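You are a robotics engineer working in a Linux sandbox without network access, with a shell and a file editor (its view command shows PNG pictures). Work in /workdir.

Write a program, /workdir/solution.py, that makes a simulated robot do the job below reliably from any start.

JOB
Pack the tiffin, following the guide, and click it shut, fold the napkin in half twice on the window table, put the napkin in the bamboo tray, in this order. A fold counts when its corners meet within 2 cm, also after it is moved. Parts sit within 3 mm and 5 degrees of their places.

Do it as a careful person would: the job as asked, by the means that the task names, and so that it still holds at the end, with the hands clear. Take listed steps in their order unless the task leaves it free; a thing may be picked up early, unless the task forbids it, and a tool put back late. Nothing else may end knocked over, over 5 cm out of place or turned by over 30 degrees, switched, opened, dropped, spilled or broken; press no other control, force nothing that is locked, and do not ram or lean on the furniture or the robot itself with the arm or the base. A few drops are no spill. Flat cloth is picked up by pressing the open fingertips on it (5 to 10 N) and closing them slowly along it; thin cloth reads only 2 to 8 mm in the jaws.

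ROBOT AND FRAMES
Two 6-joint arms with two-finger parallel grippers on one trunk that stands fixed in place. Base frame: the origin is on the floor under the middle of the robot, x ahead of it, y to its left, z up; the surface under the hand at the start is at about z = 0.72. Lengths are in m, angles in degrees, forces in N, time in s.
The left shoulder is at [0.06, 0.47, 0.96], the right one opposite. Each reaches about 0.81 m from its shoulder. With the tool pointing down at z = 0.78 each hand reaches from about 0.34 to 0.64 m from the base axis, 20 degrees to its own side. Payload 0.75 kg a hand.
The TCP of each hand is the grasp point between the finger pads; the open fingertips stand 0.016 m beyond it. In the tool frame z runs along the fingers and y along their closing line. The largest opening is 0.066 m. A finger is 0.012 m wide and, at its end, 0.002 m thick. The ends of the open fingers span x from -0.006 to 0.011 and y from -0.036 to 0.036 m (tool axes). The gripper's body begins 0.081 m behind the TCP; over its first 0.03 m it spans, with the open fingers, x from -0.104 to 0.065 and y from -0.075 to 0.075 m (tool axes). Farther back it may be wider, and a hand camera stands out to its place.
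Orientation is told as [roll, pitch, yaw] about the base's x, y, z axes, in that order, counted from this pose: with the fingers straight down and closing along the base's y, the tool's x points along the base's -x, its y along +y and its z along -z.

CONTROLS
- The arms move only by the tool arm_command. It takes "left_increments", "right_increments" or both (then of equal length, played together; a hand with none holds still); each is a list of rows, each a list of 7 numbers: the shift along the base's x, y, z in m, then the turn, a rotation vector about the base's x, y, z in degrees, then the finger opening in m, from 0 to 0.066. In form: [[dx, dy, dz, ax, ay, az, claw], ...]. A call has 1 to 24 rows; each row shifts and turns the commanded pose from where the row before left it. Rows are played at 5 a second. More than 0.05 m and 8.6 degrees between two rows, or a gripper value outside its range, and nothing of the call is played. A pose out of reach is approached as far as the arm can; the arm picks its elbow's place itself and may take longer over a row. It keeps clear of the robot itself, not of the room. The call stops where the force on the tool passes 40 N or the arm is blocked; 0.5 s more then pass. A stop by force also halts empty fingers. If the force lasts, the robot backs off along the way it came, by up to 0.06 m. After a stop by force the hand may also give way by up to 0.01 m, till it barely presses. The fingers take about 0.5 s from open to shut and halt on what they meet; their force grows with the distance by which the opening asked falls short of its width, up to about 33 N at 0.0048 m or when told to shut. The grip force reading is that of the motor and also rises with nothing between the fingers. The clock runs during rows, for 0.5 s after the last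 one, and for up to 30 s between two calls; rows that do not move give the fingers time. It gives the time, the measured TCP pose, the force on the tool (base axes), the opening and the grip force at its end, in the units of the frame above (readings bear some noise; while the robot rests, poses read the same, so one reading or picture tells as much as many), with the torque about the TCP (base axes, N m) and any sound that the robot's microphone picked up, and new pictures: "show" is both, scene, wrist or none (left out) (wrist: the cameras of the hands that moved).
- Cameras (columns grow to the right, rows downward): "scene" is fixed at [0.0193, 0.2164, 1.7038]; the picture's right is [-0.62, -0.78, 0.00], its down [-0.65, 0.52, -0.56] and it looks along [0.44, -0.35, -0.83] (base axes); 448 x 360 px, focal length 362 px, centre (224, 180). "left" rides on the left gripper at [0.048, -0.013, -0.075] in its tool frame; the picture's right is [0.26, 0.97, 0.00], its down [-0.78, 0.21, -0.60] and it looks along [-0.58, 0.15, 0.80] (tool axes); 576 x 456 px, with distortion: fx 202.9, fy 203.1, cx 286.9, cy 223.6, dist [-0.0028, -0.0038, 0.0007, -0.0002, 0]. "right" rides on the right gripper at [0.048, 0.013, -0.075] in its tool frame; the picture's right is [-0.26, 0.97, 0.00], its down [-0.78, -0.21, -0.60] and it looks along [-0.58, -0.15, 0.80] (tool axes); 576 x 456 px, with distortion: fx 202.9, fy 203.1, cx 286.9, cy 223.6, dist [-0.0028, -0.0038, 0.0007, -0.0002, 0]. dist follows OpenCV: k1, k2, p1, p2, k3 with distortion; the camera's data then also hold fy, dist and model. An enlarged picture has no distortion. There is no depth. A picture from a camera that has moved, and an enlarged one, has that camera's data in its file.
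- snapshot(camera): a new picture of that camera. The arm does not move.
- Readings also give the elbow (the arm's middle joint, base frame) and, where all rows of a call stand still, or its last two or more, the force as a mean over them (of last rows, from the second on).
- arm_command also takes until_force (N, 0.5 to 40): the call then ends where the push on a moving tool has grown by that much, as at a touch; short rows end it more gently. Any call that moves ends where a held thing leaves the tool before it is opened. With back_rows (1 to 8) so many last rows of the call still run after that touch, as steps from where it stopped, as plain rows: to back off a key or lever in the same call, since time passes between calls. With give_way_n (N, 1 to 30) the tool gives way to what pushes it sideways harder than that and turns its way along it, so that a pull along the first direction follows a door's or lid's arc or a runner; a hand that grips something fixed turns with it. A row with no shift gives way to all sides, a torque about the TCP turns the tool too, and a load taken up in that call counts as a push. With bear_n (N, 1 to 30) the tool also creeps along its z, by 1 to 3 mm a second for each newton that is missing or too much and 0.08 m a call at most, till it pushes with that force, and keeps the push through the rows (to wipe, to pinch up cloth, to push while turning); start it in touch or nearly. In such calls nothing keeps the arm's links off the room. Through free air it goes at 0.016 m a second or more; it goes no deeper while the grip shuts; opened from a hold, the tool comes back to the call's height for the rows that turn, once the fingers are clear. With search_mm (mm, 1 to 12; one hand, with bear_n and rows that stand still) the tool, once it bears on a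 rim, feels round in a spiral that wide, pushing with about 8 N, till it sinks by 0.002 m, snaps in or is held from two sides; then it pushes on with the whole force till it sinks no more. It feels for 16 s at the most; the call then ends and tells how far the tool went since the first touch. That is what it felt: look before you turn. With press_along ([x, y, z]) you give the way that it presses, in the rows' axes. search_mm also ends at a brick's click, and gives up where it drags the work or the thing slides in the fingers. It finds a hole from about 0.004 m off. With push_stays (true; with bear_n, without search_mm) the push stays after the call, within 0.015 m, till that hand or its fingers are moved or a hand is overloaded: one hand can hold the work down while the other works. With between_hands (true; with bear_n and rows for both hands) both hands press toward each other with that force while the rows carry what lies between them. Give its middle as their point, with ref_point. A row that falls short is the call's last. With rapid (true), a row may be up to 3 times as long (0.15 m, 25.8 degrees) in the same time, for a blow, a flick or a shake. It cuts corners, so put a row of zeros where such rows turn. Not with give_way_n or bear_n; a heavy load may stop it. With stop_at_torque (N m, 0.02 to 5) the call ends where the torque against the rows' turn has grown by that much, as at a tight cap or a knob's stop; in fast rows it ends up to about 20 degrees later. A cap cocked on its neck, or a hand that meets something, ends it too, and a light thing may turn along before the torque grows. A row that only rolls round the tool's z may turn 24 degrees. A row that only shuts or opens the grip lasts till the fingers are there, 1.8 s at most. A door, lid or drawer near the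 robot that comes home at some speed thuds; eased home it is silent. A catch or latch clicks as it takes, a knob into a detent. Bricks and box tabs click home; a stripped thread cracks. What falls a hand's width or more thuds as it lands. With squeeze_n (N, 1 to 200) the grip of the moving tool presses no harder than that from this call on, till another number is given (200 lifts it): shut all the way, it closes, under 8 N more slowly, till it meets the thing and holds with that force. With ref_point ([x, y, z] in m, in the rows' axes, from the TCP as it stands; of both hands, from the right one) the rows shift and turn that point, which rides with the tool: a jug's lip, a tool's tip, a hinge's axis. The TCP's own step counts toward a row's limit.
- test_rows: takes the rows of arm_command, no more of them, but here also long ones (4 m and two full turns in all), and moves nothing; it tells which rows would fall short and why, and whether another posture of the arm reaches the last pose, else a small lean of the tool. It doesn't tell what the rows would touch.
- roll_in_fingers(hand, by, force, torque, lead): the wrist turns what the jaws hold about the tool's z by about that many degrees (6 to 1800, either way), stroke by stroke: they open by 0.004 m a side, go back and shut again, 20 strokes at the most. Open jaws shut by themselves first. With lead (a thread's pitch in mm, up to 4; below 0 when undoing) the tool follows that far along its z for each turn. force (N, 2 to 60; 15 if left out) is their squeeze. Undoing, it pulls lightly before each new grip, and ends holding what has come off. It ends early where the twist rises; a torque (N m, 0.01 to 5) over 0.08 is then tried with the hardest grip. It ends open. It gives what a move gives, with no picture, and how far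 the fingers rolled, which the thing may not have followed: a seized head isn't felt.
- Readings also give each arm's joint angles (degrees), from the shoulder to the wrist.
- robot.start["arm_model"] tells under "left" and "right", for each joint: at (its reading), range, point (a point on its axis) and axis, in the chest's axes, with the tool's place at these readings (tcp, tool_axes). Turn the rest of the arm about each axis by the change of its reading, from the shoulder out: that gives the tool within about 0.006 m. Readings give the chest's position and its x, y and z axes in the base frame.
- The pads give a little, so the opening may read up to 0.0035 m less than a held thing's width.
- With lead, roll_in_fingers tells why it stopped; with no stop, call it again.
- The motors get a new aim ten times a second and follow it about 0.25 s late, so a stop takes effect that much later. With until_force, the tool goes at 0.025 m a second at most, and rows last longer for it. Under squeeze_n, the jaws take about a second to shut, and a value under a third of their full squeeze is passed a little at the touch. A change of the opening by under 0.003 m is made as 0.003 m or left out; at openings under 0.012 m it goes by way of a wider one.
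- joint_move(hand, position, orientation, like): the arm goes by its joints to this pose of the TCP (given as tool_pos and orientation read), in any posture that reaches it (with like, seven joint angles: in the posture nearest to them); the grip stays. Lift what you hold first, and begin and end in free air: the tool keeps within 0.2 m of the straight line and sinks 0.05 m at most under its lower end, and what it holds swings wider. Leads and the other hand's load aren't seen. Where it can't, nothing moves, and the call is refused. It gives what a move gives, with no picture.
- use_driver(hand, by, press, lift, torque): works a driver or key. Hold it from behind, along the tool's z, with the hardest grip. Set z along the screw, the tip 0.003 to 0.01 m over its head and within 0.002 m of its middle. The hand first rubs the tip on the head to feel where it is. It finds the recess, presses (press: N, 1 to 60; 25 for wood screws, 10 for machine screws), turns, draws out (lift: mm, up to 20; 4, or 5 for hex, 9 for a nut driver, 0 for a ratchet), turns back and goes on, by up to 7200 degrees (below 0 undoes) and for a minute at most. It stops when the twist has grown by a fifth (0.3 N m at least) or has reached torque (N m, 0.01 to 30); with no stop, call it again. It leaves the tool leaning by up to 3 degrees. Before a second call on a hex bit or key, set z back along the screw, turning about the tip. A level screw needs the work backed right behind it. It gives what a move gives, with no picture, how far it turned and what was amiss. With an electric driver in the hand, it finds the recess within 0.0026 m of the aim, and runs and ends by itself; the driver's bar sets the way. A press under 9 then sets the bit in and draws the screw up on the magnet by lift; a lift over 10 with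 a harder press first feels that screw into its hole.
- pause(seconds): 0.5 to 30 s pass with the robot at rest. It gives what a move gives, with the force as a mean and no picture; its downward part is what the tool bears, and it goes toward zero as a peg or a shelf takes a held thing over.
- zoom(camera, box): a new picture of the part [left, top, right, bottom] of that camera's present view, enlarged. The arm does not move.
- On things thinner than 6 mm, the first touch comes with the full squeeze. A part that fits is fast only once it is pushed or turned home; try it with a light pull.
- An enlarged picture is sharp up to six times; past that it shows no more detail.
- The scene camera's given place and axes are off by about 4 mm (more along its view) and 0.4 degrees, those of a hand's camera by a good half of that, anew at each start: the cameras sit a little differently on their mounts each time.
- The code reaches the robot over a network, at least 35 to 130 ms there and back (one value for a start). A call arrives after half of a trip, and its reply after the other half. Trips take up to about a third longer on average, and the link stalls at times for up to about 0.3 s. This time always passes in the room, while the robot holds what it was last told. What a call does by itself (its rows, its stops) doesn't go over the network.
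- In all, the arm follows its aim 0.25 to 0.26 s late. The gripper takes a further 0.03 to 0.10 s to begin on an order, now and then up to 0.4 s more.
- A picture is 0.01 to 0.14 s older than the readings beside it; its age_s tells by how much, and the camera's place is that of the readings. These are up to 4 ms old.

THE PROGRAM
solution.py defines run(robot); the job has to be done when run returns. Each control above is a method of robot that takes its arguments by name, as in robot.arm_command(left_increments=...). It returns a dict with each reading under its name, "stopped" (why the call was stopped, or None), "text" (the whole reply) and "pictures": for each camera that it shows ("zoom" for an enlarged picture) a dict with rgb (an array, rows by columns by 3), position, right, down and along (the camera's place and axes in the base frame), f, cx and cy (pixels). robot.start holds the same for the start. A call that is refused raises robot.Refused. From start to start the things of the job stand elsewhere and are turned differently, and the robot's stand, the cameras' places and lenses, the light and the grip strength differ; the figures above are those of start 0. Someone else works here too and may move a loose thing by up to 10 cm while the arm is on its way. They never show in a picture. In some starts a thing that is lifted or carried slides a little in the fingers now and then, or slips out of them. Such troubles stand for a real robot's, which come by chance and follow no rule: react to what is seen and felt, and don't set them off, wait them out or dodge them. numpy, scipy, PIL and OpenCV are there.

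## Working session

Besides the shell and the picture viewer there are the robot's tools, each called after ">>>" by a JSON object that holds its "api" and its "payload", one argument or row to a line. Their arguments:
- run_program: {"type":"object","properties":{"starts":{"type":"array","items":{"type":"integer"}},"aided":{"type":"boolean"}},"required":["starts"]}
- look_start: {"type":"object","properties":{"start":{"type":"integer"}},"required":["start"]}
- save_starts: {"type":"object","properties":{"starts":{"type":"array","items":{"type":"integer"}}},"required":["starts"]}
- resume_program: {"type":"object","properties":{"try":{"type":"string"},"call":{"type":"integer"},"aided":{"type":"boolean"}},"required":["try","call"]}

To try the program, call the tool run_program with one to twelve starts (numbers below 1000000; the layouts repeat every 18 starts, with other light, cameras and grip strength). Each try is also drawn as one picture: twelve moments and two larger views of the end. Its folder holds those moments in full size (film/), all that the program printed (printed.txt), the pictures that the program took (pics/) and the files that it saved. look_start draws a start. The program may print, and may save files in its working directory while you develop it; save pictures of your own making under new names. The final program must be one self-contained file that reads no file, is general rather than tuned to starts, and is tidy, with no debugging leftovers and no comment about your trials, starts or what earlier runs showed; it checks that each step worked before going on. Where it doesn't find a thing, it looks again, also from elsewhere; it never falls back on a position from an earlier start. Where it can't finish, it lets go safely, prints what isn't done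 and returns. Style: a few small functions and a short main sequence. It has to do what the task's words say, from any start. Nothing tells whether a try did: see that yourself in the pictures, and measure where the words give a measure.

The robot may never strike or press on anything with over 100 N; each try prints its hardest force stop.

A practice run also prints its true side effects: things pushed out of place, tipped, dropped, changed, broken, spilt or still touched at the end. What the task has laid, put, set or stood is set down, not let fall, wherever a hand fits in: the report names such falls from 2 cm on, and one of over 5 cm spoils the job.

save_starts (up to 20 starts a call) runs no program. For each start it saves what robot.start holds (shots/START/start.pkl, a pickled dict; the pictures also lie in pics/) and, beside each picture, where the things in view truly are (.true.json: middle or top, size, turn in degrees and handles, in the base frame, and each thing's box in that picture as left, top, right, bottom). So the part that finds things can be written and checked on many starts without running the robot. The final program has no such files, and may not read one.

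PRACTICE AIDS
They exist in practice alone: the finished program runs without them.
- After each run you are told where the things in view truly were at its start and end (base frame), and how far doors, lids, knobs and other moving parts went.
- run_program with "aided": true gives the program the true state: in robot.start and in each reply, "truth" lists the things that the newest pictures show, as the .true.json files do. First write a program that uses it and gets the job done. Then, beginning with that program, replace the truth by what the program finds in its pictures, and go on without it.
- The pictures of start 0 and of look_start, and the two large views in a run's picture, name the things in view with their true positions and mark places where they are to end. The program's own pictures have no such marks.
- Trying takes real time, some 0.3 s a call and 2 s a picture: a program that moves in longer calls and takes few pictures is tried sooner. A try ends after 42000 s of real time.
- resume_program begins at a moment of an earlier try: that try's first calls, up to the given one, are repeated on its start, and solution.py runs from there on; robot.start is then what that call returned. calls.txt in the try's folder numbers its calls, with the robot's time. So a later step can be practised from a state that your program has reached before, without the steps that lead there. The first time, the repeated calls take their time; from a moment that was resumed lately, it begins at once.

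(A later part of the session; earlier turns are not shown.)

>>> {"api": "run_program", "payload": {
  "starts": [3,4,12],
  "aided": true
}}

```text
start 3: the program ran to its end; ended at 258 s after 197 calls; force stops 0; side effects: none; picture: runs/064_start3/film.png
truly, at the start (base frame, m): yellow rice tin middle [0.53, -0.465, 0.752], turned -90.0 degrees; roti roll middle [0.294, -0.465, 0.739], turned 0.0 degrees; roti roll middle [0.354, -0.465, 0.739], turned 0.0 degrees; roti roll middle [0.426, -0.442, 0.739], turned 148.0 degrees; laddoo sweet middle [0.501, -0.255, 0.747], turned -90.0 degrees; laddoo sweet middle [0.501, -0.33, 0.747], turned -90.0 degrees; laddoo sweet middle [0.593, -0.206, 0.747], turned 36.0 degrees; laddoo sweet middle [0.569, -0.33, 0.747], turned -90.0 degrees; red tiffin tin middle [0.335, -0.602, 0.752], turned -90.0 degrees; green tiffin tin middle [0.42, -0.728, 0.755], turned -90.0 degrees; tiffin lid middle [0.52, -0.615, 0.744], turned -90.0 degrees; napkin middle [0.433, 0.092, 0.72], its own corners [[0.309, 0.237, 0.721], [0.288, -0.022, 0.721], [0.55, -0.046, 0.721], [0.571, 0.213, 0.722]], 100% lying open; window table top [0.605, -0.45, 0.72], turned -90.0 degrees; tray top [0.367, -0.265, 0.733], turned -88.0 degrees; bamboo tray middle [0.367, -0.265, 0.739], turned -88.0 degrees; blue board middle [0.435, -0.49, 0.724], turned -90.0 degrees
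truly, at the end (base frame, m): yellow rice tin middle [0.53, -0.465, 0.752], turned -90.0 degrees; roti roll middle [0.294, -0.465, 0.739], turned 0.0 degrees; roti roll middle [0.354, -0.465, 0.739], turned 0.0 degrees; roti roll middle [0.426, -0.442, 0.739], turned 148.0 degrees; laddoo sweet middle [0.501, -0.255, 0.747], turned -90.0 degrees; laddoo sweet middle [0.501, -0.33, 0.747], turned -90.0 degrees; laddoo sweet middle [0.593, -0.206, 0.747], turned 36.0 degrees; laddoo sweet middle [0.569, -0.33, 0.747], turned -90.0 degrees; red tiffin tin middle [0.335, -0.602, 0.752], turned -90.0 degrees; green tiffin tin middle [0.42, -0.728, 0.755], turned -90.0 degrees; tiffin lid middle [0.52, -0.615, 0.744], turned -90.0 degrees; napkin middle [0.378, 0.004, 0.727], its own corners [[0.443, 0.068, 0.721], [0.419, 0.063, 0.72], [0.418, 0.09, 0.721], [0.464, 0.028, 0.721]], 28% lying open; window table top [0.605, -0.45, 0.72], turned -90.0 degrees; tray top [0.367, -0.265, 0.733], turned -88.0 degrees; bamboo tray middle [0.367, -0.265, 0.739], turned -88.0 degrees
calib 282 0.23
calibL 392 0.08
box [438,93] [258,259] -5 ph [-1, -13] hov [[-6,0]] hov [[-10,2]] l-4r-2 l+7 l+4 w 1.9 1.9 w 1.9 1.9 hang [[33],[-11]] down [[29,-24],[-40,-20]] left [[27,-25],[-40,-21]] MAX1 45 t=135
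box [403,61] [131,262] -79 hov [[1,1]] r+4 r-8 r-3 edge [5,0] [-60,6] hump [115,130,104,134] in [115,130,104,134] clamp [115,130,105,134] w 1.9 2.6 w 1.9 2.6 hang [[-6,0,27]] down [[26,-11,7],[-29,7,-34]] left [[26,-8,2],[-37,9,-35]] MAX2 77 t=250

start 4: the program ran to its end; ended at 210 s after 138 calls; force stops 0; side effects: tf napkin is still touched; picture: runs/064_start4/film.png
truly, at the start (base frame, m): yellow rice tin middle [0.528, -0.429, 0.752], turned -90.0 degrees; roti roll middle [0.309, -0.409, 0.739], turned 97.0 degrees; roti roll middle [0.431, -0.532, 0.739], turned -172.0 degrees; roti roll middle [0.412, -0.43, 0.739], turned 0.0 degrees; laddoo sweet middle [0.498, -0.219, 0.747], turned -90.0 degrees; laddoo sweet middle [0.498, -0.294, 0.747], turned -90.0 degrees; laddoo sweet middle [0.593, -0.217, 0.747], turned 163.0 degrees; laddoo sweet middle [0.593, -0.297, 0.747], turned -177.0 degrees; red tiffin tin middle [0.333, -0.567, 0.752], turned -90.0 degrees; green tiffin tin middle [0.419, -0.693, 0.755], turned -90.0 degrees; tiffin lid middle [0.518, -0.579, 0.744], turned -90.0 degrees; napkin middle [0.361, 0.124, 0.72], its own corners [[0.215, 0.247, 0.721], [0.236, -0.013, 0.721], [0.498, 0.005, 0.721], [0.477, 0.264, 0.722]], 100% lying open; window table top [0.605, -0.45, 0.72], turned -90.0 degrees; tray top [0.364, -0.257, 0.733], turned -90.0 degrees; bamboo tray middle [0.364, -0.257, 0.739], turned -90.0 degrees; blue board middle [0.433, -0.455, 0.724], turned -90.0 degrees
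truly, at the end (base frame, m): yellow rice tin middle [0.528, -0.429, 0.752], turned -90.0 degrees; roti roll middle [0.309, -0.409, 0.739], turned 97.0 degrees; roti roll middle [0.431, -0.532, 0.739], turned -172.0 degrees; roti roll middle [0.412, -0.43, 0.739], turned 0.0 degrees; laddoo sweet middle [0.498, -0.219, 0.747], turned -90.0 degrees; laddoo sweet middle [0.498, -0.294, 0.747], turned -90.0 degrees; laddoo sweet middle [0.593, -0.217, 0.747], turned 163.0 degrees; laddoo sweet middle [0.593, -0.297, 0.747], turned -177.0 degrees; red tiffin tin middle [0.333, -0.567, 0.752], turned -90.0 degrees; green tiffin tin middle [0.419, -0.693, 0.755], turned -90.0 degrees; tiffin lid middle [0.518, -0.579, 0.744], turned -90.0 degrees; napkin middle [0.328, 0.296, 0.865], its own corners [[0.339, 0.367, 0.888], [0.304, 0.371, 0.826], [0.275, 0.365, 0.867], [0.324, 0.329, 0.876]], 13% lying open; window table top [0.605, -0.45, 0.72], turned -90.0 degrees; tray top [0.364, -0.257, 0.733], turned -90.0 degrees; bamboo tray middle [0.364, -0.257, 0.739], turned -90.0 degrees; blue board middle [0.433, -0.455, 0.724], turned -90.0 degrees
calib 287 0.31
calibL 513 0.13
box [366,125] [255,256] 4 ph [0, -12] hov [[-11,-1]] hov [[-10,-1]] l-3r-0 w 2.2 3.3 w 2.2 1.9 hang [[28],[17]] down [[19,-2],[-27,30]] left [[18,-3],[-27,30]] MAX1 41 t=114
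box [398,57] [134,256] -79 hov [[9,1]] r+2 edge [-2,0] [-70,18] hump [119,127,127,91] in [119,127,126,91] clamp [119,127,126,90] w 7.8 2.6 w 7.8 2.6 hang [[-28,1,-11]] down [[6,5,-13],[-6,1,-6]] left [[-3,9,-6],[14,-11,-4]] MAX2 28 t=202

start 12: the program ran to its end; ended at 79 s after 39 calls; force stops 0; side effects: none; picture: runs/064_start12/film.png
truly, at the start (base frame, m): yellow rice tin middle [0.53, -0.465, 0.752], turned -90.0 degrees; roti roll middle [0.294, -0.465, 0.739], turned 0.0 degrees; roti roll middle [0.354, -0.465, 0.739], turned 0.0 degrees; roti roll middle [0.414, -0.465, 0.739], turned 0.0 degrees; laddoo sweet middle [0.501, -0.255, 0.747], turned -90.0 degrees; laddoo sweet middle [0.501, -0.33, 0.747], turned -90.0 degrees; laddoo sweet middle [0.558, -0.212, 0.747], turned 65.0 degrees; laddoo sweet middle [0.587, -0.304, 0.747], turned -101.0 degrees; red tiffin tin middle [0.335, -0.602, 0.752], turned -90.0 degrees; green tiffin tin middle [0.42, -0.728, 0.755], turned -90.0 degrees; tiffin lid middle [0.52, -0.615, 0.744], turned -90.0 degrees; napkin middle [0.392, 0.161, 0.72], its own corners [[0.261, 0.299, 0.721], [0.253, 0.039, 0.721], [0.516, 0.028, 0.721], [0.524, 0.287, 0.722]], 100% lying open; tray top [0.367, -0.292, 0.733], turned -90.0 degrees; blue board middle [0.435, -0.49, 0.724], turned -90.0 degrees; bamboo tray middle [0.367, -0.292, 0.739], turned -90.0 degrees; tiffin guide middle [0.761, -0.485, 0.853], turned -86.0 degrees
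truly, at the end (base frame, m): yellow rice tin middle [0.53, -0.465, 0.752], turned -90.0 degrees; roti roll middle [0.294, -0.465, 0.739], turned 0.0 degrees; roti roll middle [0.354, -0.465, 0.739], turned 0.0 degrees; roti roll middle [0.414, -0.465, 0.739], turned 0.0 degrees; laddoo sweet middle [0.501, -0.255, 0.747], turned -90.0 degrees; laddoo sweet middle [0.501, -0.33, 0.747], turned -90.0 degrees; laddoo sweet middle [0.558, -0.212, 0.747], turned 65.0 degrees; laddoo sweet middle [0.587, -0.304, 0.747], turned -101.0 degrees; red tiffin tin middle [0.335, -0.602, 0.752], turned -90.0 degrees; green tiffin tin middle [0.42, -0.728, 0.755], turned -90.0 degrees; tiffin lid middle [0.52, -0.615, 0.744], turned -90.0 degrees; napkin middle [0.392, 0.161, 0.72], its own corners [[0.261, 0.299, 0.721], [0.253, 0.039, 0.721], [0.516, 0.028, 0.721], [0.524, 0.287, 0.722]], 100% lying open; window table top [0.605, -0.45, 0.72], turned -90.0 degrees; tray top [0.367, -0.292, 0.733], turned -90.0 degrees; bamboo tray middle [0.367, -0.292, 0.739], turned -90.0 degrees
calib 254 0.31
calibL 430 0.27
box [394,155] [263,257] -4 ph [-3, 13] hov [[-9,3]] TROUBLE the napkin has moved
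```

```bash
cd /workdir && python3 mont.py 3 520 runs/064_start3/z_0[0-2]*.png runs/064_start4/z_0*.png
```

```text
(no output)
```

View /workdir/v/a.png

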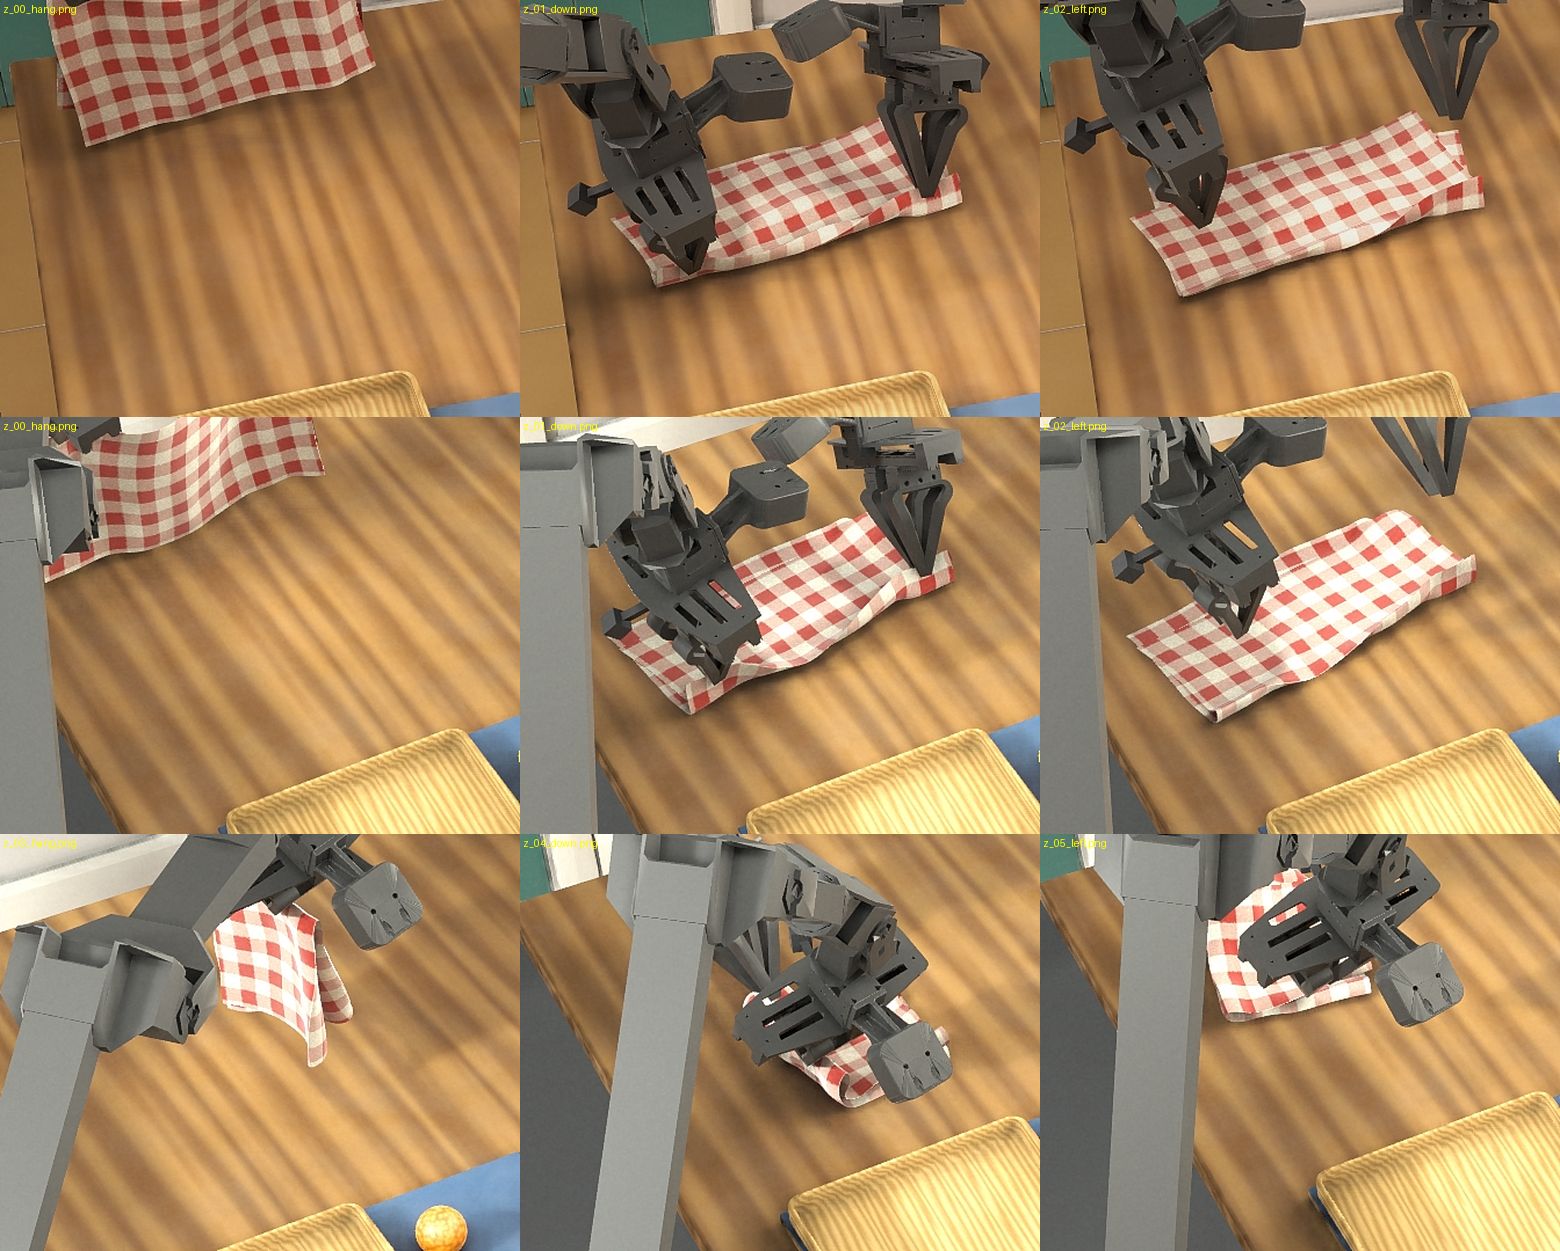

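```bash
cd /workdir && cat t23.py | head -40; cp runs/063_start3/state.pkl data/s63_3.pkl; sed -n 30,62p runs/063_start3/calls.txt | paste -sd' '
```

```text
def run(robot):
    d=Dev(robot,'/workdir/data/s59_3.pkl'); L,R=d.L,d.R; R.opening=0.; globals().update(DEBUG=lambda *a:None); tray=mine(d,d.true('bamboo tray')[0]['centre'])
    def meas(tag,f):
        if DRY: return
        r=d.scene(at(R.tip,.75),.16); c=corners(d); o=c[[2,1,0,3]] if f<0 else c[[3,0,1,2]]
        v=-o[:,2] if tag=='hang' else -f*o[:,1]; print(tag,((v-v[0])*1e3).round().astype(int)[1:],'' if tag=='hang' else 'x%s top%d'%(((o[:,0]-o[0,0])*1e3).round().astype(int)[1:],d.true('napkin')[0]['top_z']*1e3-720),end=' ')
    def go(f,y0,pl,step=.012,within=.004):
        g=carry({R:(np.zeros(3),hand_pose(0))},f*np.pi/2,[(P(.36,y0+f*w,TABLE_Z+h),0,l) for w,h,l in pl],step)
        if within: settle(g,within)
    def std(l,h=.014): return [(-.13,.105,l),(-.1,.086,l),(-.03,.028,l),(0,h,l)]
    def up(f,y0,back,l):
        sweep({R:[R.reaching(at(R.tip,TABLE_Z+.15),R.rot)]}); go(f,y0,[(-back,.145,l)]*3,.02,0); meas('hang',f)
    for name,f,y0,back,pl,more in [('lean0',-1,-.035,.15,std(0),[(.04,.012,0)]),
        ('lean.85',-1,-.02,.15,std(.85,.011),[(.04,.009,.85)]),
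        ('steep',-1,-.02,.13,[(-.115,.105,.7),(-.1,.08,.7),(-.07,.045,.7),(-.04,.02,.7),(0,.012,.7)],[(.01,.045,.7),(.04,.012,.7)]),
        ('taut',-1,-.06,.2,[(-.18,.105,.7),(-.1,.085,.7),(-.03,.05,.7),(0,.012,.7)],[(-.005,.004,.7),(.02,.004,.7)]),
        ('plusy',1,.08,.15,std(0),[(.02,.012,0)])]:
        up(f,y0,back,pl[0][2]); go(f,y0,pl); meas(name,f); go(f,y0,more); meas('more',f); print()
    # over the rim
    y0=tray[1]+.095; up(1,y0,.03,0); go(1,y0,[(-.03,.13,0),(0,.1,0),(.03,.06,0),(.08,.03,0),(.17,.014,0),(.22,.012,0)]); meas('rim',1)
    d.save()
30 54.5 s snapshot 31 66.4 s arm_command 32 66.4 s snapshot 33 70.0 s arm_command 34 70.1 s snapshot 35 72.0 s arm_command 36 75.6 s arm_command 37 77.2 s arm_command 38 77.2 s snapshot 39 77.3 s snapshot 40 78.7 s arm_command 41 79.6 s arm_command 42 80.3 s arm_command 43 81.1 s arm_command 44 81.9 s arm_command 45 82.7 s arm_command 46 83.5 s arm_command 47 85.8 s arm_command 48 87.0 s arm_command 49 87.0 s snapshot 50 87.1 s snapshot 51 95.2 s arm_command 52 95.2 s snapshot 53 95.3 s snapshot 54 96.8 s arm_command 55 97.7 s arm_command 56 98.5 s arm_command 57 98.5 s snapshot 58 98.6 s snapshot 59 103.2 s arm_command 60 103.3 s snapshot 61 103.4 s zoom 62 107.8 s arm_command
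```

```bash
cd /workdir && sed -i 's/BIAS1, BIAS2, BIAS3 = 0.005, 0.038, 0.005, 0.005, 0.013/BIAS1, BIAS2, BIAS3 = 0.005, 0.038, 1e-5, 1e-5, 0.013/' src/70_napkin.py && cat > t25.py <<'E'
def run(robot):
    d=Dev(robot,'/workdir/data/s63_3.pkl'); L,R=d.L,d.R; R.opening=L.opening=0.; globals().update(DEBUG=lambda *a:None); m=lambda v:str((np.array(v)*1e3).round().astype(int).tolist()).replace(' ','')
    half=at(L.tip-R.tip,0); ahead=bearing(half)-np.pi/2; rots=L.rot,R.rot; start=at((L.tip+R.tip)/2,TABLE_Z); print('span',np.linalg.norm(half)); n=[0]
    def meas(tag,way,k,pic=False):
        if DRY: return
        r=d.scene(P(.4,.03,.76),.17); c=corners(d); B=np.array([heading(way),heading(way+np.pi/2),UP])
        if pic: cv2.imwrite('z_%02d_%s.png'%(n[0],tag),r['pictures']['zoom']['rgb'][...,::-1]); n[0]+=1
        print(tag,m([(B@(c[1]-c[2]))[k],(B@(c[0]-c[3]))[k]]),end=' ')
    H=lambda f:{L:(half*f,rots[0]),R:(-half*f,rots[1])}
    settle(carry(H(.495),ahead,[(start+.03*UP,0)]),.003); cur,sp=start,0
    for way,f,end,run_ in [(-60,.495,(.43,-.015),.16),(-60,.515,(.43,-.015),.16),(-78,.495,(.41,.01),.16),(-78,.515,(.41,.01),.16),(-78,.505,(.40,.03),.14)]:
        print('\n',way,f,end,end=' '); way=D(way); spin=wrap(way-ahead); end=P(*end,TABLE_Z); begin=end-run_*heading(way); h=H(f)
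        carry(h,ahead,[(cur+(begin-cur)*k+.145*UP,sp+(spin-sp)*k) for k in (0,.25,.5,.75,1,1,1)]); meas('hang',way,[2],True)
        pl=[(end+w*heading(way)+z*UP,spin) for w,z in ((.02-run_,.105),(-.1,.082),(-.04,.028),(0,.014))]
        carry(h,ahead,pl[:2],.012); meas('mid',way,[0,1]); settle(carry(h,ahead,pl[2:],.012),.004); meas('down',way,[0,1],True)
        print('span %.0f'%(1e3*gap(L.tip,R.tip)),'z',m([L.tip[2]-.72,R.tip[2]-.72]),'lean',[round(np.degrees(np.arcsin(A.rot[:,2]@heading(way)))) for A in (L,R)],L.width,R.width,end=''); cur,sp=end,spin
    d.save()
E
cat t_common.py t25.py > t.py; ./build.sh t.py
```

```text
(no output)
```

>>> {"api": "resume_program", "payload": {
  "try": "063_start3",
  "call": 53,
  "aided": true
}}

```text
start 3: the program ran to its end; ended at 159 s after 46 calls; force stops 0; side effects: tf napkin is still touched; picture: runs/065_start3/film.png
truly, at the start (base frame, m): yellow rice tin middle [0.53, -0.465, 0.752], turned -90.0 degrees; roti roll middle [0.294, -0.465, 0.739], turned 0.0 degrees; roti roll middle [0.354, -0.465, 0.739], turned 0.0 degrees; roti roll middle [0.426, -0.442, 0.739], turned 148.0 degrees; laddoo sweet middle [0.501, -0.255, 0.747], turned -90.0 degrees; laddoo sweet middle [0.501, -0.33, 0.747], turned -90.0 degrees; laddoo sweet middle [0.593, -0.206, 0.747], turned 36.0 degrees; laddoo sweet middle [0.569, -0.33, 0.747], turned -90.0 degrees; red tiffin tin middle [0.335, -0.602, 0.752], turned -90.0 degrees; green tiffin tin middle [0.42, -0.728, 0.755], turned -90.0 degrees; tiffin lid middle [0.52, -0.615, 0.744], turned -90.0 degrees; napkin middle [0.433, 0.092, 0.72], its own corners [[0.309, 0.237, 0.721], [0.288, -0.022, 0.721], [0.55, -0.046, 0.721], [0.571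, 0.213, 0.722]], 100% lying open; window table top [0.605, -0.45, 0.72], turned -90.0 degrees; tray top [0.367, -0.265, 0.733], turned -88.0 degrees; bamboo tray middle [0.367, -0.265, 0.739], turned -88.0 degrees; blue board middle [0.435, -0.49, 0.724], turned -90.0 degrees
truly, at the end (base frame, m): yellow rice tin middle [0.53, -0.465, 0.752], turned -90.0 degrees; roti roll middle [0.294, -0.465, 0.739], turned 0.0 degrees; roti roll middle [0.354, -0.465, 0.739], turned 0.0 degrees; roti roll middle [0.426, -0.442, 0.739], turned 148.0 degrees; laddoo sweet middle [0.501, -0.255, 0.747], turned -90.0 degrees; laddoo sweet middle [0.501, -0.33, 0.747], turned -90.0 degrees; laddoo sweet middle [0.593, -0.206, 0.747], turned 36.0 degrees; laddoo sweet middle [0.569, -0.33, 0.747], turned -90.0 degrees; red tiffin tin middle [0.335, -0.602, 0.752], turned -90.0 degrees; green tiffin tin middle [0.42, -0.728, 0.755], turned -90.0 degrees; tiffin lid middle [0.52, -0.615, 0.744], turned -90.0 degrees; napkin middle [0.387, 0.073, 0.723], its own corners [[0.501, 0.172, 0.721], [0.249, 0.109, 0.725], [0.253, 0.097, 0.721], [0.506, 0.148, 0.722]], 49% lying open; window table top [0.605, -0.45, 0.72], turned -90.0 degrees; tray top [0.367, -0.265, 0.733], turned -88.0 degrees; bamboo tray middle [0.367, -0.265, 0.739], turned -88.0 degrees
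span 0.19495881276577137

 -60 0.495 (0.43, -0.015) hang [[-1],[-7]] mid [[-6,3],[3,13]] down [[-11,-1],[-26,0]] span 195 z [11,14] lean [20, -1] 0.0022 0.0019
 -60 0.515 (0.43, -0.015) hang [[2],[-10]] mid [[-12,0],[-23,2]] down [[-10,-1],[-23,0]] span 200 z [14,15] lean [21, 0] 0.0022 0.0015
 -78 0.495 (0.41, 0.01) hang [[5],[-10]] mid [[-14,-2],[-13,7]] down [[-11,-3],[-27,-1]] span 193 z [11,14] lean [29, -1] 0.0022 0.0019
 -78 0.515 (0.41, 0.01) hang [[5],[-9]] mid [[-6,0],[-31,5]] down [[-13,-1],[-25,0]] span 201 z [12,11] lean [30, 0] 0.0022 0.0019
 -78 0.505 (0.4, 0.03) hang [[4],[-9]] mid [[-11,1],[-11,4]] down [[-13,-1],[-25,0]] span 196 z [14,14] lean [19, 0] 0.0022 0.0019
```

```bash
cd /workdir && python3 mont.py 2 760 runs/065_start3/z_0[2367]*.png
```

```text
(no output)
```

View /workdir/v/a.png

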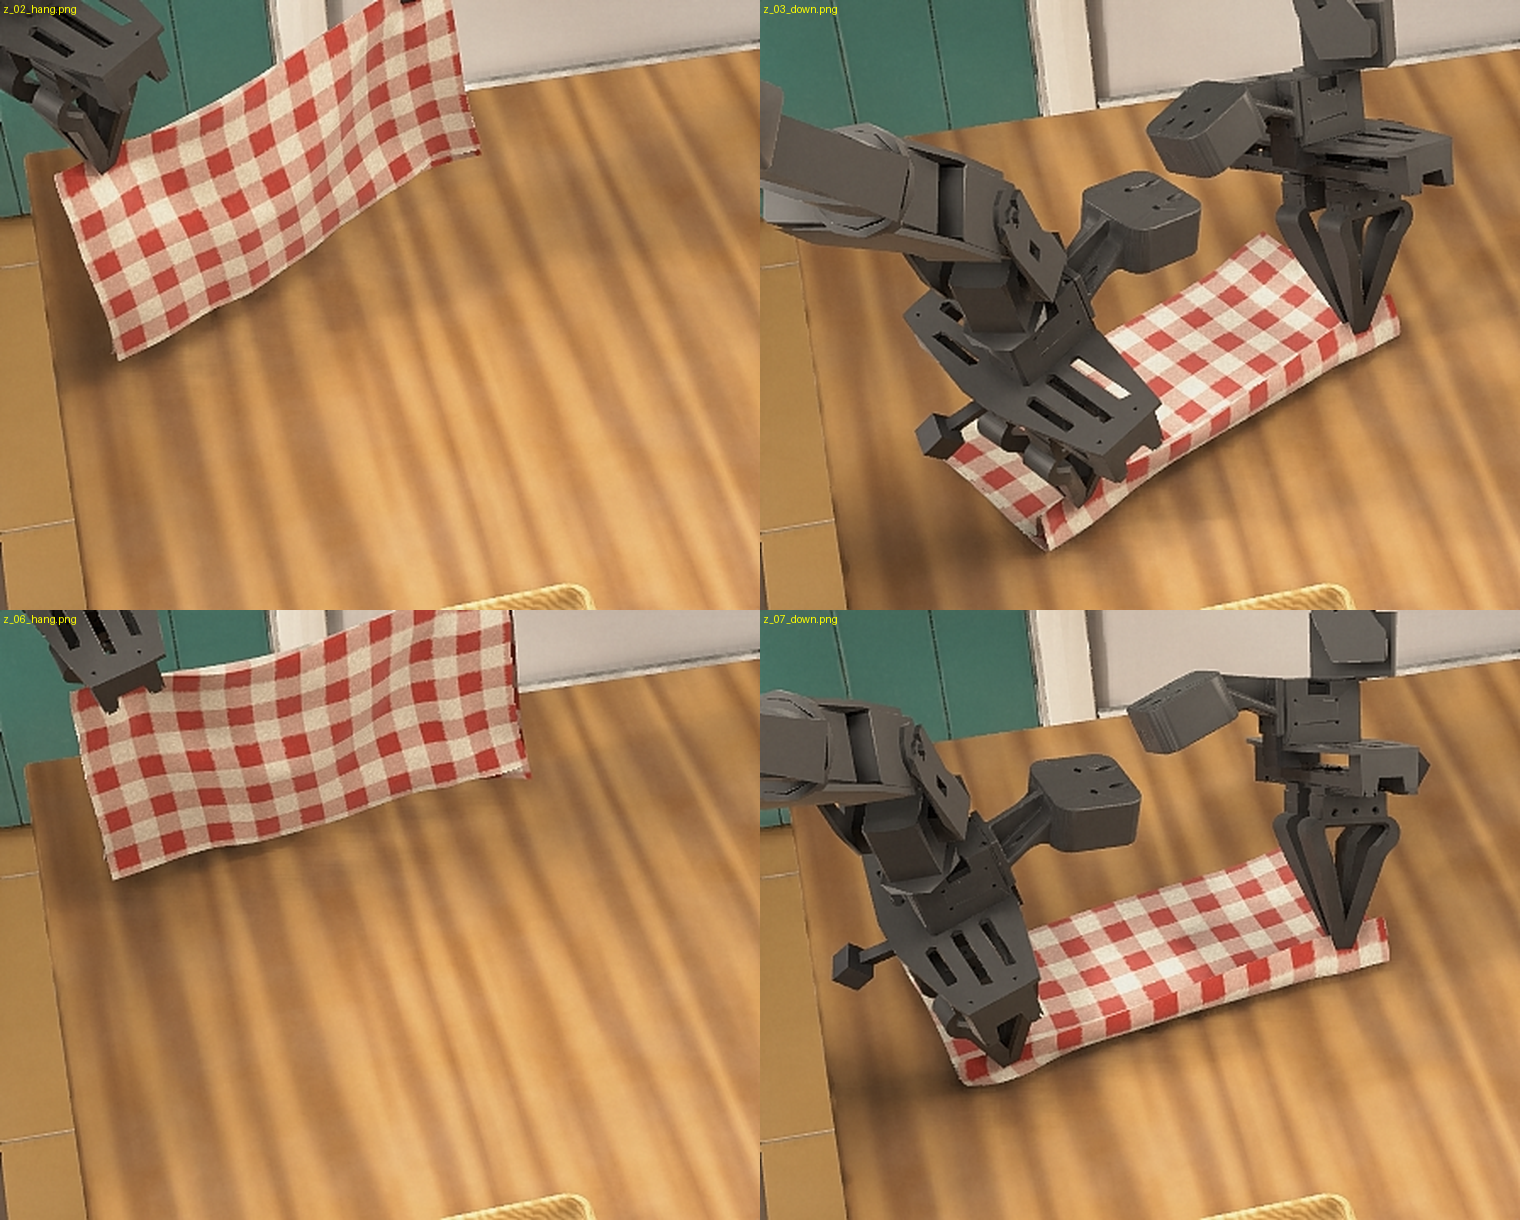

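```bash
cd /workdir; cat > a.py <<'E'
import pickle,numpy as np,glob,re,os
from lib import *
class Rb: pass
for f in sorted(glob.glob('runs/0[3-6]*/state.pkl')):
    st=pickle.load(open(f,'rb'))
    if not st['log'] or st['log'][0]['tag']!='survey': continue
    r=Rb(); r.start=pickle.load(open('shots/0/start.pkl','rb')); r.start['arm_model']=st['model']
    A={'right':Arm(r,'right'),'left':Arm(r,'left')}; A['right'].offsets,A['right'].mount=st['R']; A['left'].offsets,A['left'].mount=st['L']
    last={}; out=[]; done=set()
    for e in st['log']:
        t=[o for o in e['truth'] or [] if o['name']=='napkin']
        if not t or 'own_corners' not in t[0] or e['side'] in done: continue
        c=np.array(t[0]['own_corners']); a=A[e['side']]; a.q,a.width=e['q'],e['width']; ax=unit(at(c[2]+c[3]-c[0]-c[1],0)); ay=np.cross(UP,ax)
        pair=c[[0,3]] if e['side']=='left' else c[[1,2]]; off=(a.tip-pair.mean(0))@ax; span=(pair[1]-pair[0])@ax
        if abs(a.rot[:,1]@ax)<.9: continue
        if a.tip[2]<.726 and e['width']>.03 and span>.245: last[e['side']]=(stripes(View(e['pic'],a),a.tip,ax,.042),off,abs((a.tip-pair.mean(0))@ay),e['width'])
        elif e['width']<.005 and e['side'] in last:
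            s,o,dep,w=last[e['side']]; out.append('%s aim%+.1f(true%+.1f) dep%.0f w%.0f -> shift%+.1f span%.0f z%.0f'%(e['side'][0],s*1e3,o*1e3,dep*1e3,w*1e3,(off-o)*1e3,span*1e3,a.tip[2]*1e3-720)); done.add(e['side'])
    if out: print(f[5:-10],' | '.join(out),re.findall(r'hang (\[\[\S+)',open(f[:-9]+'printed.txt').read())[:1])
E
python3 a.py
```

```text
039_start10 r aim+1.8(true-3.9) dep15 w40 -> shift-3.3 span231 z3 []
039_start14 l aim-2.9(true-2.9) dep14 w40 -> shift+1.6 span227 z0 []
039_start3 l aim-5.9(true-1.1) dep16 w40 -> shift-19.6 span191 z-1 | r aim-1.0(true+3.7) dep9 w40 -> shift+5.1 span213 z3 []
039_start5 l aim-3.1(true-0.7) dep15 w40 -> shift+1.8 span228 z2 | r aim-0.3(true+7.2) dep9 w40 -> shift-0.5 span230 z0 []
040_start0 l aim-4.0(true+1.5) dep18 w40 -> shift+0.8 span228 z1 | r aim+0.2(true+1.1) dep8 w40 -> shift+6.1 span212 z2 []
040_start12 l aim-4.4(true+9.5) dep16 w40 -> shift+0.3 span229 z1 | r aim-1.0(true+9.5) dep12 w40 -> shift+5.8 span218 z0 []
040_start3 l aim-7.4(true+0.3) dep15 w40 -> shift+1.6 span226 z1 | r aim-0.3(true+2.9) dep10 w40 -> shift+7.5 span213 z2 []
040_start5 l aim-1.2(true+6.7) dep18 w40 -> shift+0.6 span229 z0 | r aim+1.7(true+6.0) dep15 w40 -> shift-1.0 span232 z1 []
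040_start7 l aim-7.3(true+2.9) dep19 w40 -> shift-5.0 span229 z1 | r aim-0.5(true+5.8) dep6 w40 -> shift+0.2 span230 z0 []
040_start8 l aim-3.5(true+7.4) dep20 w40 -> shift+1.7 span227 z2 | r aim-1.2(true+4.0) dep10 w40 -> shift-0.8 span231 z0 []
041_start3 l aim-4.3(true+2.9) dep18 w40 -> shift-0.2 span230 z1 | r aim-0.9(true+1.8) dep10 w40 -> shift+7.0 span214 z3 []
041_start5 l aim-5.2(true+2.6) dep15 w40 -> shift+1.5 span231 z2 | r aim-0.1(true+4.8) dep13 w40 -> shift+5.3 span217 z2 []
041_start7 l aim-6.1(true+4.7) dep17 w40 -> shift+2.5 span231 z3 | r aim+0.4(true+7.2) dep12 w40 -> shift+7.4 span211 z2 []
041_start8 l aim-4.7(true+6.7) dep17 w40 -> shift+2.7 span226 z2 | r aim+2.4(true+8.2) dep10 w40 -> shift-4.0 span231 z2 []
042_start10 l aim-4.5(true+4.7) dep33 w40 -> shift+2.9 span228 z4 | r aim+0.5(true+0.5) dep21 w40 -> shift+0.5 span232 z3 ['[[-15,']
042_start13 l aim-3.6(true-1.1) dep31 w40 -> shift-0.5 span230 z2 | r aim+0.8(true-3.8) dep23 w40 -> shift+7.8 span193 z2 ['[[-17,']
042_start3 l aim-4.2(true+2.2) dep33 w40 -> shift+3.0 span227 z1 | r aim+0.3(true+1.4) dep27 w40 -> shift-4.3 span226 z3 ['[[-13,']
042_start5 l aim-5.9(true+1.8) dep29 w40 -> shift-4.8 span228 z2 | r aim+1.1(true+5.1) dep30 w40 -> shift-0.9 span231 z2 ['[[-14,']
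042_start6 l aim-3.8(true+1.0) dep30 w40 -> shift+2.1 span227 z1 | r aim-2.6(true-0.3) dep23 w40 -> shift+0.2 span230 z2 ['[[-16,']
042_start7 l aim-4.5(true+6.8) dep32 w40 -> shift+3.5 span227 z3 | r aim+2.6(true+9.3) dep27 w40 -> shift-2.3 span230 z2 ['[[-15,']
046_start10 l aim-4.8(true+3.0) dep31 w44 -> shift+5.2 span237 z12 | r aim+0.6(true+0.7) dep23 w44 -> shift-0.9 span234 z8 ['[[-18,']
046_start16 l aim+2.9(true+7.6) dep28 w44 -> shift-3.6 span232 z10 | r aim-0.9(true+1.4) dep25 w44 -> shift+0.7 span221 z10 ['[[-8,']
046_start2 l aim+5.9(true+10.8) dep31 w44 -> shift+6.8 span236 z8 | r aim-1.9(true-0.5) dep25 w44 -> shift+11.4 span215 z3 ['[[-16,']
046_start3 l aim-7.2(true+0.4) dep31 w62 -> shift-8.0 span236 z11 | r aim+0.2(true+1.5) dep24 w62 -> shift+3.2 span182 z8 ['[[-18,']
046_start5 l aim-6.4(true+2.4) dep30 w62 -> shift+6.6 span207 z7 | r aim+2.6(true+7.8) dep25 w62 -> shift-2.2 span207 z5 ['[[-13,']
046_start6 l aim-5.7(true-0.3) dep30 w62 -> shift-7.4 span234 z8 | r aim-0.9(true+1.0) dep23 w62 -> shift-6.5 span216 z6 ['[[-8,']
046_start7 l aim-7.5(true+3.2) dep32 w44 -> shift-5.0 span230 z8 | r aim+1.1(true+6.5) dep26 w44 -> shift+0.3 span231 z3 ['[[-18,']
054_start0 l aim-6.8(true-1.4) dep30 w40 -> shift+0.5 span222 z1 | r aim+1.7(true+1.8) dep26 w40 -> shift-3.1 span232 z3 []
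054_start21 l aim-5.3(true+0.0) dep31 w40 -> shift-3.3 span231 z2 | r aim+1.3(true+2.4) dep28 w40 -> shift-2.2 span230 z3 []
054_start22 l aim-5.8(true-0.1) dep32 w40 -> shift-5.1 span232 z1 | r aim+2.2(true+4.5) dep27 w40 -> shift+2.3 span218 z3 []
054_start24 l aim-6.6(true-1.6) dep31 w40 -> shift-4.7 span231 z1 | r aim+0.6(true+1.1) dep28 w40 -> shift-0.9 span230 z2 []
054_start25 l aim-4.8(true+3.9) dep32 w40 -> shift+5.4 span230 z2 | r aim+1.0(true+7.2) dep23 w40 -> shift+5.3 span214 z2 []
054_start26 l aim+2.4(true+12.3) dep33 w40 -> shift-1.9 span227 z3 | r aim+0.4(true+4.8) dep21 w40 -> shift+1.2 span220 z2 []
054_start29 l aim+3.9(true+15.9) dep35 w40 -> shift-0.8 span216 z3 | r aim+0.6(true+5.3) dep23 w40 -> shift-0.8 span233 z3 []
054_start34 l aim-3.8(true+0.9) dep30 w40 -> shift+2.7 span225 z3 | r aim+1.9(true+4.5) dep29 w40 -> shift-2.7 span230 z3 []
059_start12 l aim+1.5(true+13.5) dep6 w40 -> shift-9.5 span244 z2 | r aim+2.7(true+14.5) dep52 w40 -> shift-3.9 span210 z2 []
059_start14 l aim+1.2(true+4.8) dep34 w40 -> shift-0.7 span228 z1 | r aim+1.4(true+2.4) dep32 w40 -> shift-0.9 span231 z4 ['[[-4],[-6]]']
059_start17 l aim-1.3(true+6.5) dep29 w40 -> shift-0.9 span226 z3 | r aim+1.4(true+4.3) dep28 w40 -> shift-1.5 span231 z2 ['[[0],[-6]]']
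059_start2 l aim-1.3(true+4.2) dep23 w40 -> shift-2.6 span227 z3 | r aim+11.2(true+13.3) dep37 w40 -> shift-2.4 span221 z2 ['[[-84],[3]]']
059_start3 l aim+0.5(true+7.5) dep34 w40 -> shift+0.3 span230 z1 | r aim+1.8(true+3.4) dep30 w40 -> shift-1.3 span229 z3 ['[[1],[-7]]']
059_start4 l aim-0.8(true+3.9) dep32 w40 -> shift+1.0 span230 z1 | r aim+1.2(true+2.8) dep31 w40 -> shift-1.7 span230 z3 ['[[0],[-5]]']
063_start3 l aim+0.4(true+7.9) dep34 w40 -> shift+0.8 span229 z2 | r aim-0.9(true+2.5) dep30 w40 -> shift-1.2 span230 z3 ['[[0],[-6]]']
063_start4 l aim+1.9(true+7.0) dep35 w40 -> shift-1.6 span232 z1 | r aim-1.8(true+0.7) dep27 w40 -> shift-1.7 span208 z2 []
064_start3 l aim-1.1(true+7.8) dep36 w40 -> shift+2.6 span214 z30 | r aim-7.2(true-4.9) dep28 w40 -> shift-4.0 span212 z32 ['[[33],[-11]]']
064_start4 l aim-7.9(true-2.7) dep31 w40 -> shift-7.2 span217 z29 | r aim-5.2(true-3.2) dep30 w40 -> shift-5.4 span209 z29 ['[[28],[17]]']
```

```bash
cd /workdir && python3 - <<'E'
t=open('t25.py').read()
t=t.replace("H=lambda f:{L:(half*f,rots[0]),R:(-half*f,rots[1])}","H=lambda f,l=0:{L:(half*f,leaning(l,ahead)@rots[0]),R:(-half*f,leaning(l,ahead)@rots[1])}")
t=t.replace("for way,f,end,run_ in [(-60,.495,(.43,-.015),.16),(-60,.515,(.43,-.015),.16),(-78,.495,(.41,.01),.16),(-78,.515,(.41,.01),.16),(-78,.505,(.40,.03),.14)]:",
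"for way,f,end,run_,l,zs in [(-60,.505,(.37,.05),.14,0,(.105,.082,.028,.014)),(-60,.505,(.37,.05),.14,-.4,(.105,.082,.028,.014)),(-70,.505,(.41,.0),.14,0,(.1,.08,.02,.005)),(-70,.505,(.41,.0),.2,0,(.11,.07,.05,.03)),(-70,.505,(.41,.0),.12,0,(.085,.02,.012,.012))]:")
t=t.replace("h=H(f)","h=H(f,l)").replace("for w,z in ((.02-run_,.105),(-.1,.082),(-.04,.028),(0,.014))]","for w,z in zip((.02-run_,-.08,-.04,0),zs)]").replace("way,f,end,end=' '","way,l,end,zs,end=' '")
open('t25.py','w').write(t)
E
cat t_common.py t25.py > t.py; ./build.sh t.py
```

```text
(no output)
```

>>> {"api": "resume_program", "payload": {
  "try": "063_start3",
  "call": 53,
  "aided": true
}}

```text
start 3: the program ran to its end; ended at 155 s after 44 calls; force stops 0; side effects: tf napkin is still touched; picture: runs/066_start3/film.png
truly, at the start (base frame, m): yellow rice tin middle [0.53, -0.465, 0.752], turned -90.0 degrees; roti roll middle [0.294, -0.465, 0.739], turned 0.0 degrees; roti roll middle [0.354, -0.465, 0.739], turned 0.0 degrees; roti roll middle [0.426, -0.442, 0.739], turned 148.0 degrees; laddoo sweet middle [0.501, -0.255, 0.747], turned -90.0 degrees; laddoo sweet middle [0.501, -0.33, 0.747], turned -90.0 degrees; laddoo sweet middle [0.593, -0.206, 0.747], turned 36.0 degrees; laddoo sweet middle [0.569, -0.33, 0.747], turned -90.0 degrees; red tiffin tin middle [0.335, -0.602, 0.752], turned -90.0 degrees; green tiffin tin middle [0.42, -0.728, 0.755], turned -90.0 degrees; tiffin lid middle [0.52, -0.615, 0.744], turned -90.0 degrees; napkin middle [0.433, 0.092, 0.72], its own corners [[0.309, 0.237, 0.721], [0.288, -0.022, 0.721], [0.55, -0.046, 0.721], [0.571, 0.213, 0.722]], 100% lying open; window table top [0.605, -0.45, 0.72], turned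 -90.0 degrees; tray top [0.367, -0.265, 0.733], turned -88.0 degrees; bamboo tray middle [0.367, -0.265, 0.739], turned -88.0 degrees; blue board middle [0.435, -0.49, 0.724], turned -90.0 degrees
truly, at the end (base frame, m): yellow rice tin middle [0.53, -0.465, 0.752], turned -90.0 degrees; roti roll middle [0.294, -0.465, 0.739], turned 0.0 degrees; roti roll middle [0.354, -0.465, 0.739], turned 0.0 degrees; roti roll middle [0.426, -0.442, 0.739], turned 148.0 degrees; laddoo sweet middle [0.501, -0.255, 0.747], turned -90.0 degrees; laddoo sweet middle [0.501, -0.33, 0.747], turned -90.0 degrees; laddoo sweet middle [0.593, -0.206, 0.747], turned 36.0 degrees; laddoo sweet middle [0.569, -0.33, 0.747], turned -90.0 degrees; red tiffin tin middle [0.335, -0.602, 0.752], turned -90.0 degrees; green tiffin tin middle [0.42, -0.728, 0.755], turned -90.0 degrees; tiffin lid middle [0.52, -0.615, 0.744], turned -90.0 degrees; napkin middle [0.398, 0.026, 0.724], its own corners [[0.494, 0.155, 0.721], [0.25, 0.062, 0.721], [0.279, -0.001, 0.721], [0.527, 0.054, 0.722]], 51% lying open; window table top [0.605, -0.45, 0.72], turned -90.0 degrees; tray top [0.367, -0.265, 0.733], turned -88.0 degrees; bamboo tray middle [0.367, -0.265, 0.739], turned -88.0 degrees
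span 0.1950201036378783

 -60 0 (0.37, 0.05) (0.105, 0.082, 0.028, 0.014) hang [[0],[-7]] mid [[-5,-2],[-26,0]] down [[-7,0],[-17,-1]] span 200 z [14,16] lean [0, 0] 0.0022 0.0015
 -60 -0.4 (0.37, 0.05) (0.105, 0.082, 0.028, 0.014) hang [[4],[-5]] mid [[0,2],[-1,2]] down [[-3,-1],[-12,1]] span 197 z [13,16] lean [-6, -23] 0.0022 0.0015
 -70 0 (0.41, 0.0) (0.1, 0.08, 0.02, 0.005) hang [[1],[-7]] mid [[-2,-2],[-24,7]] down [[-10,-5],[-33,-1]] span 197 z [5,8] lean [23, -1] 0.0022 0.0019
 -70 0 (0.41, 0.0) (0.11, 0.07, 0.05, 0.03) hang [[4],[-13]] mid [[-5,-1],[-22,1]] down [[-4,-1],[-21,-1]] span 196 z [29,34] lean [18, -1] 0.0022 0.0019
 -70 0 (0.41, 0.0) (0.085, 0.02, 0.012, 0.012) hang [[2],[-13]] mid [[0,-4],[-21,0]] down [[-69,-6],[-106,4]] span 197 z [11,10] lean [21, 0] 0.0022 0.0019
```

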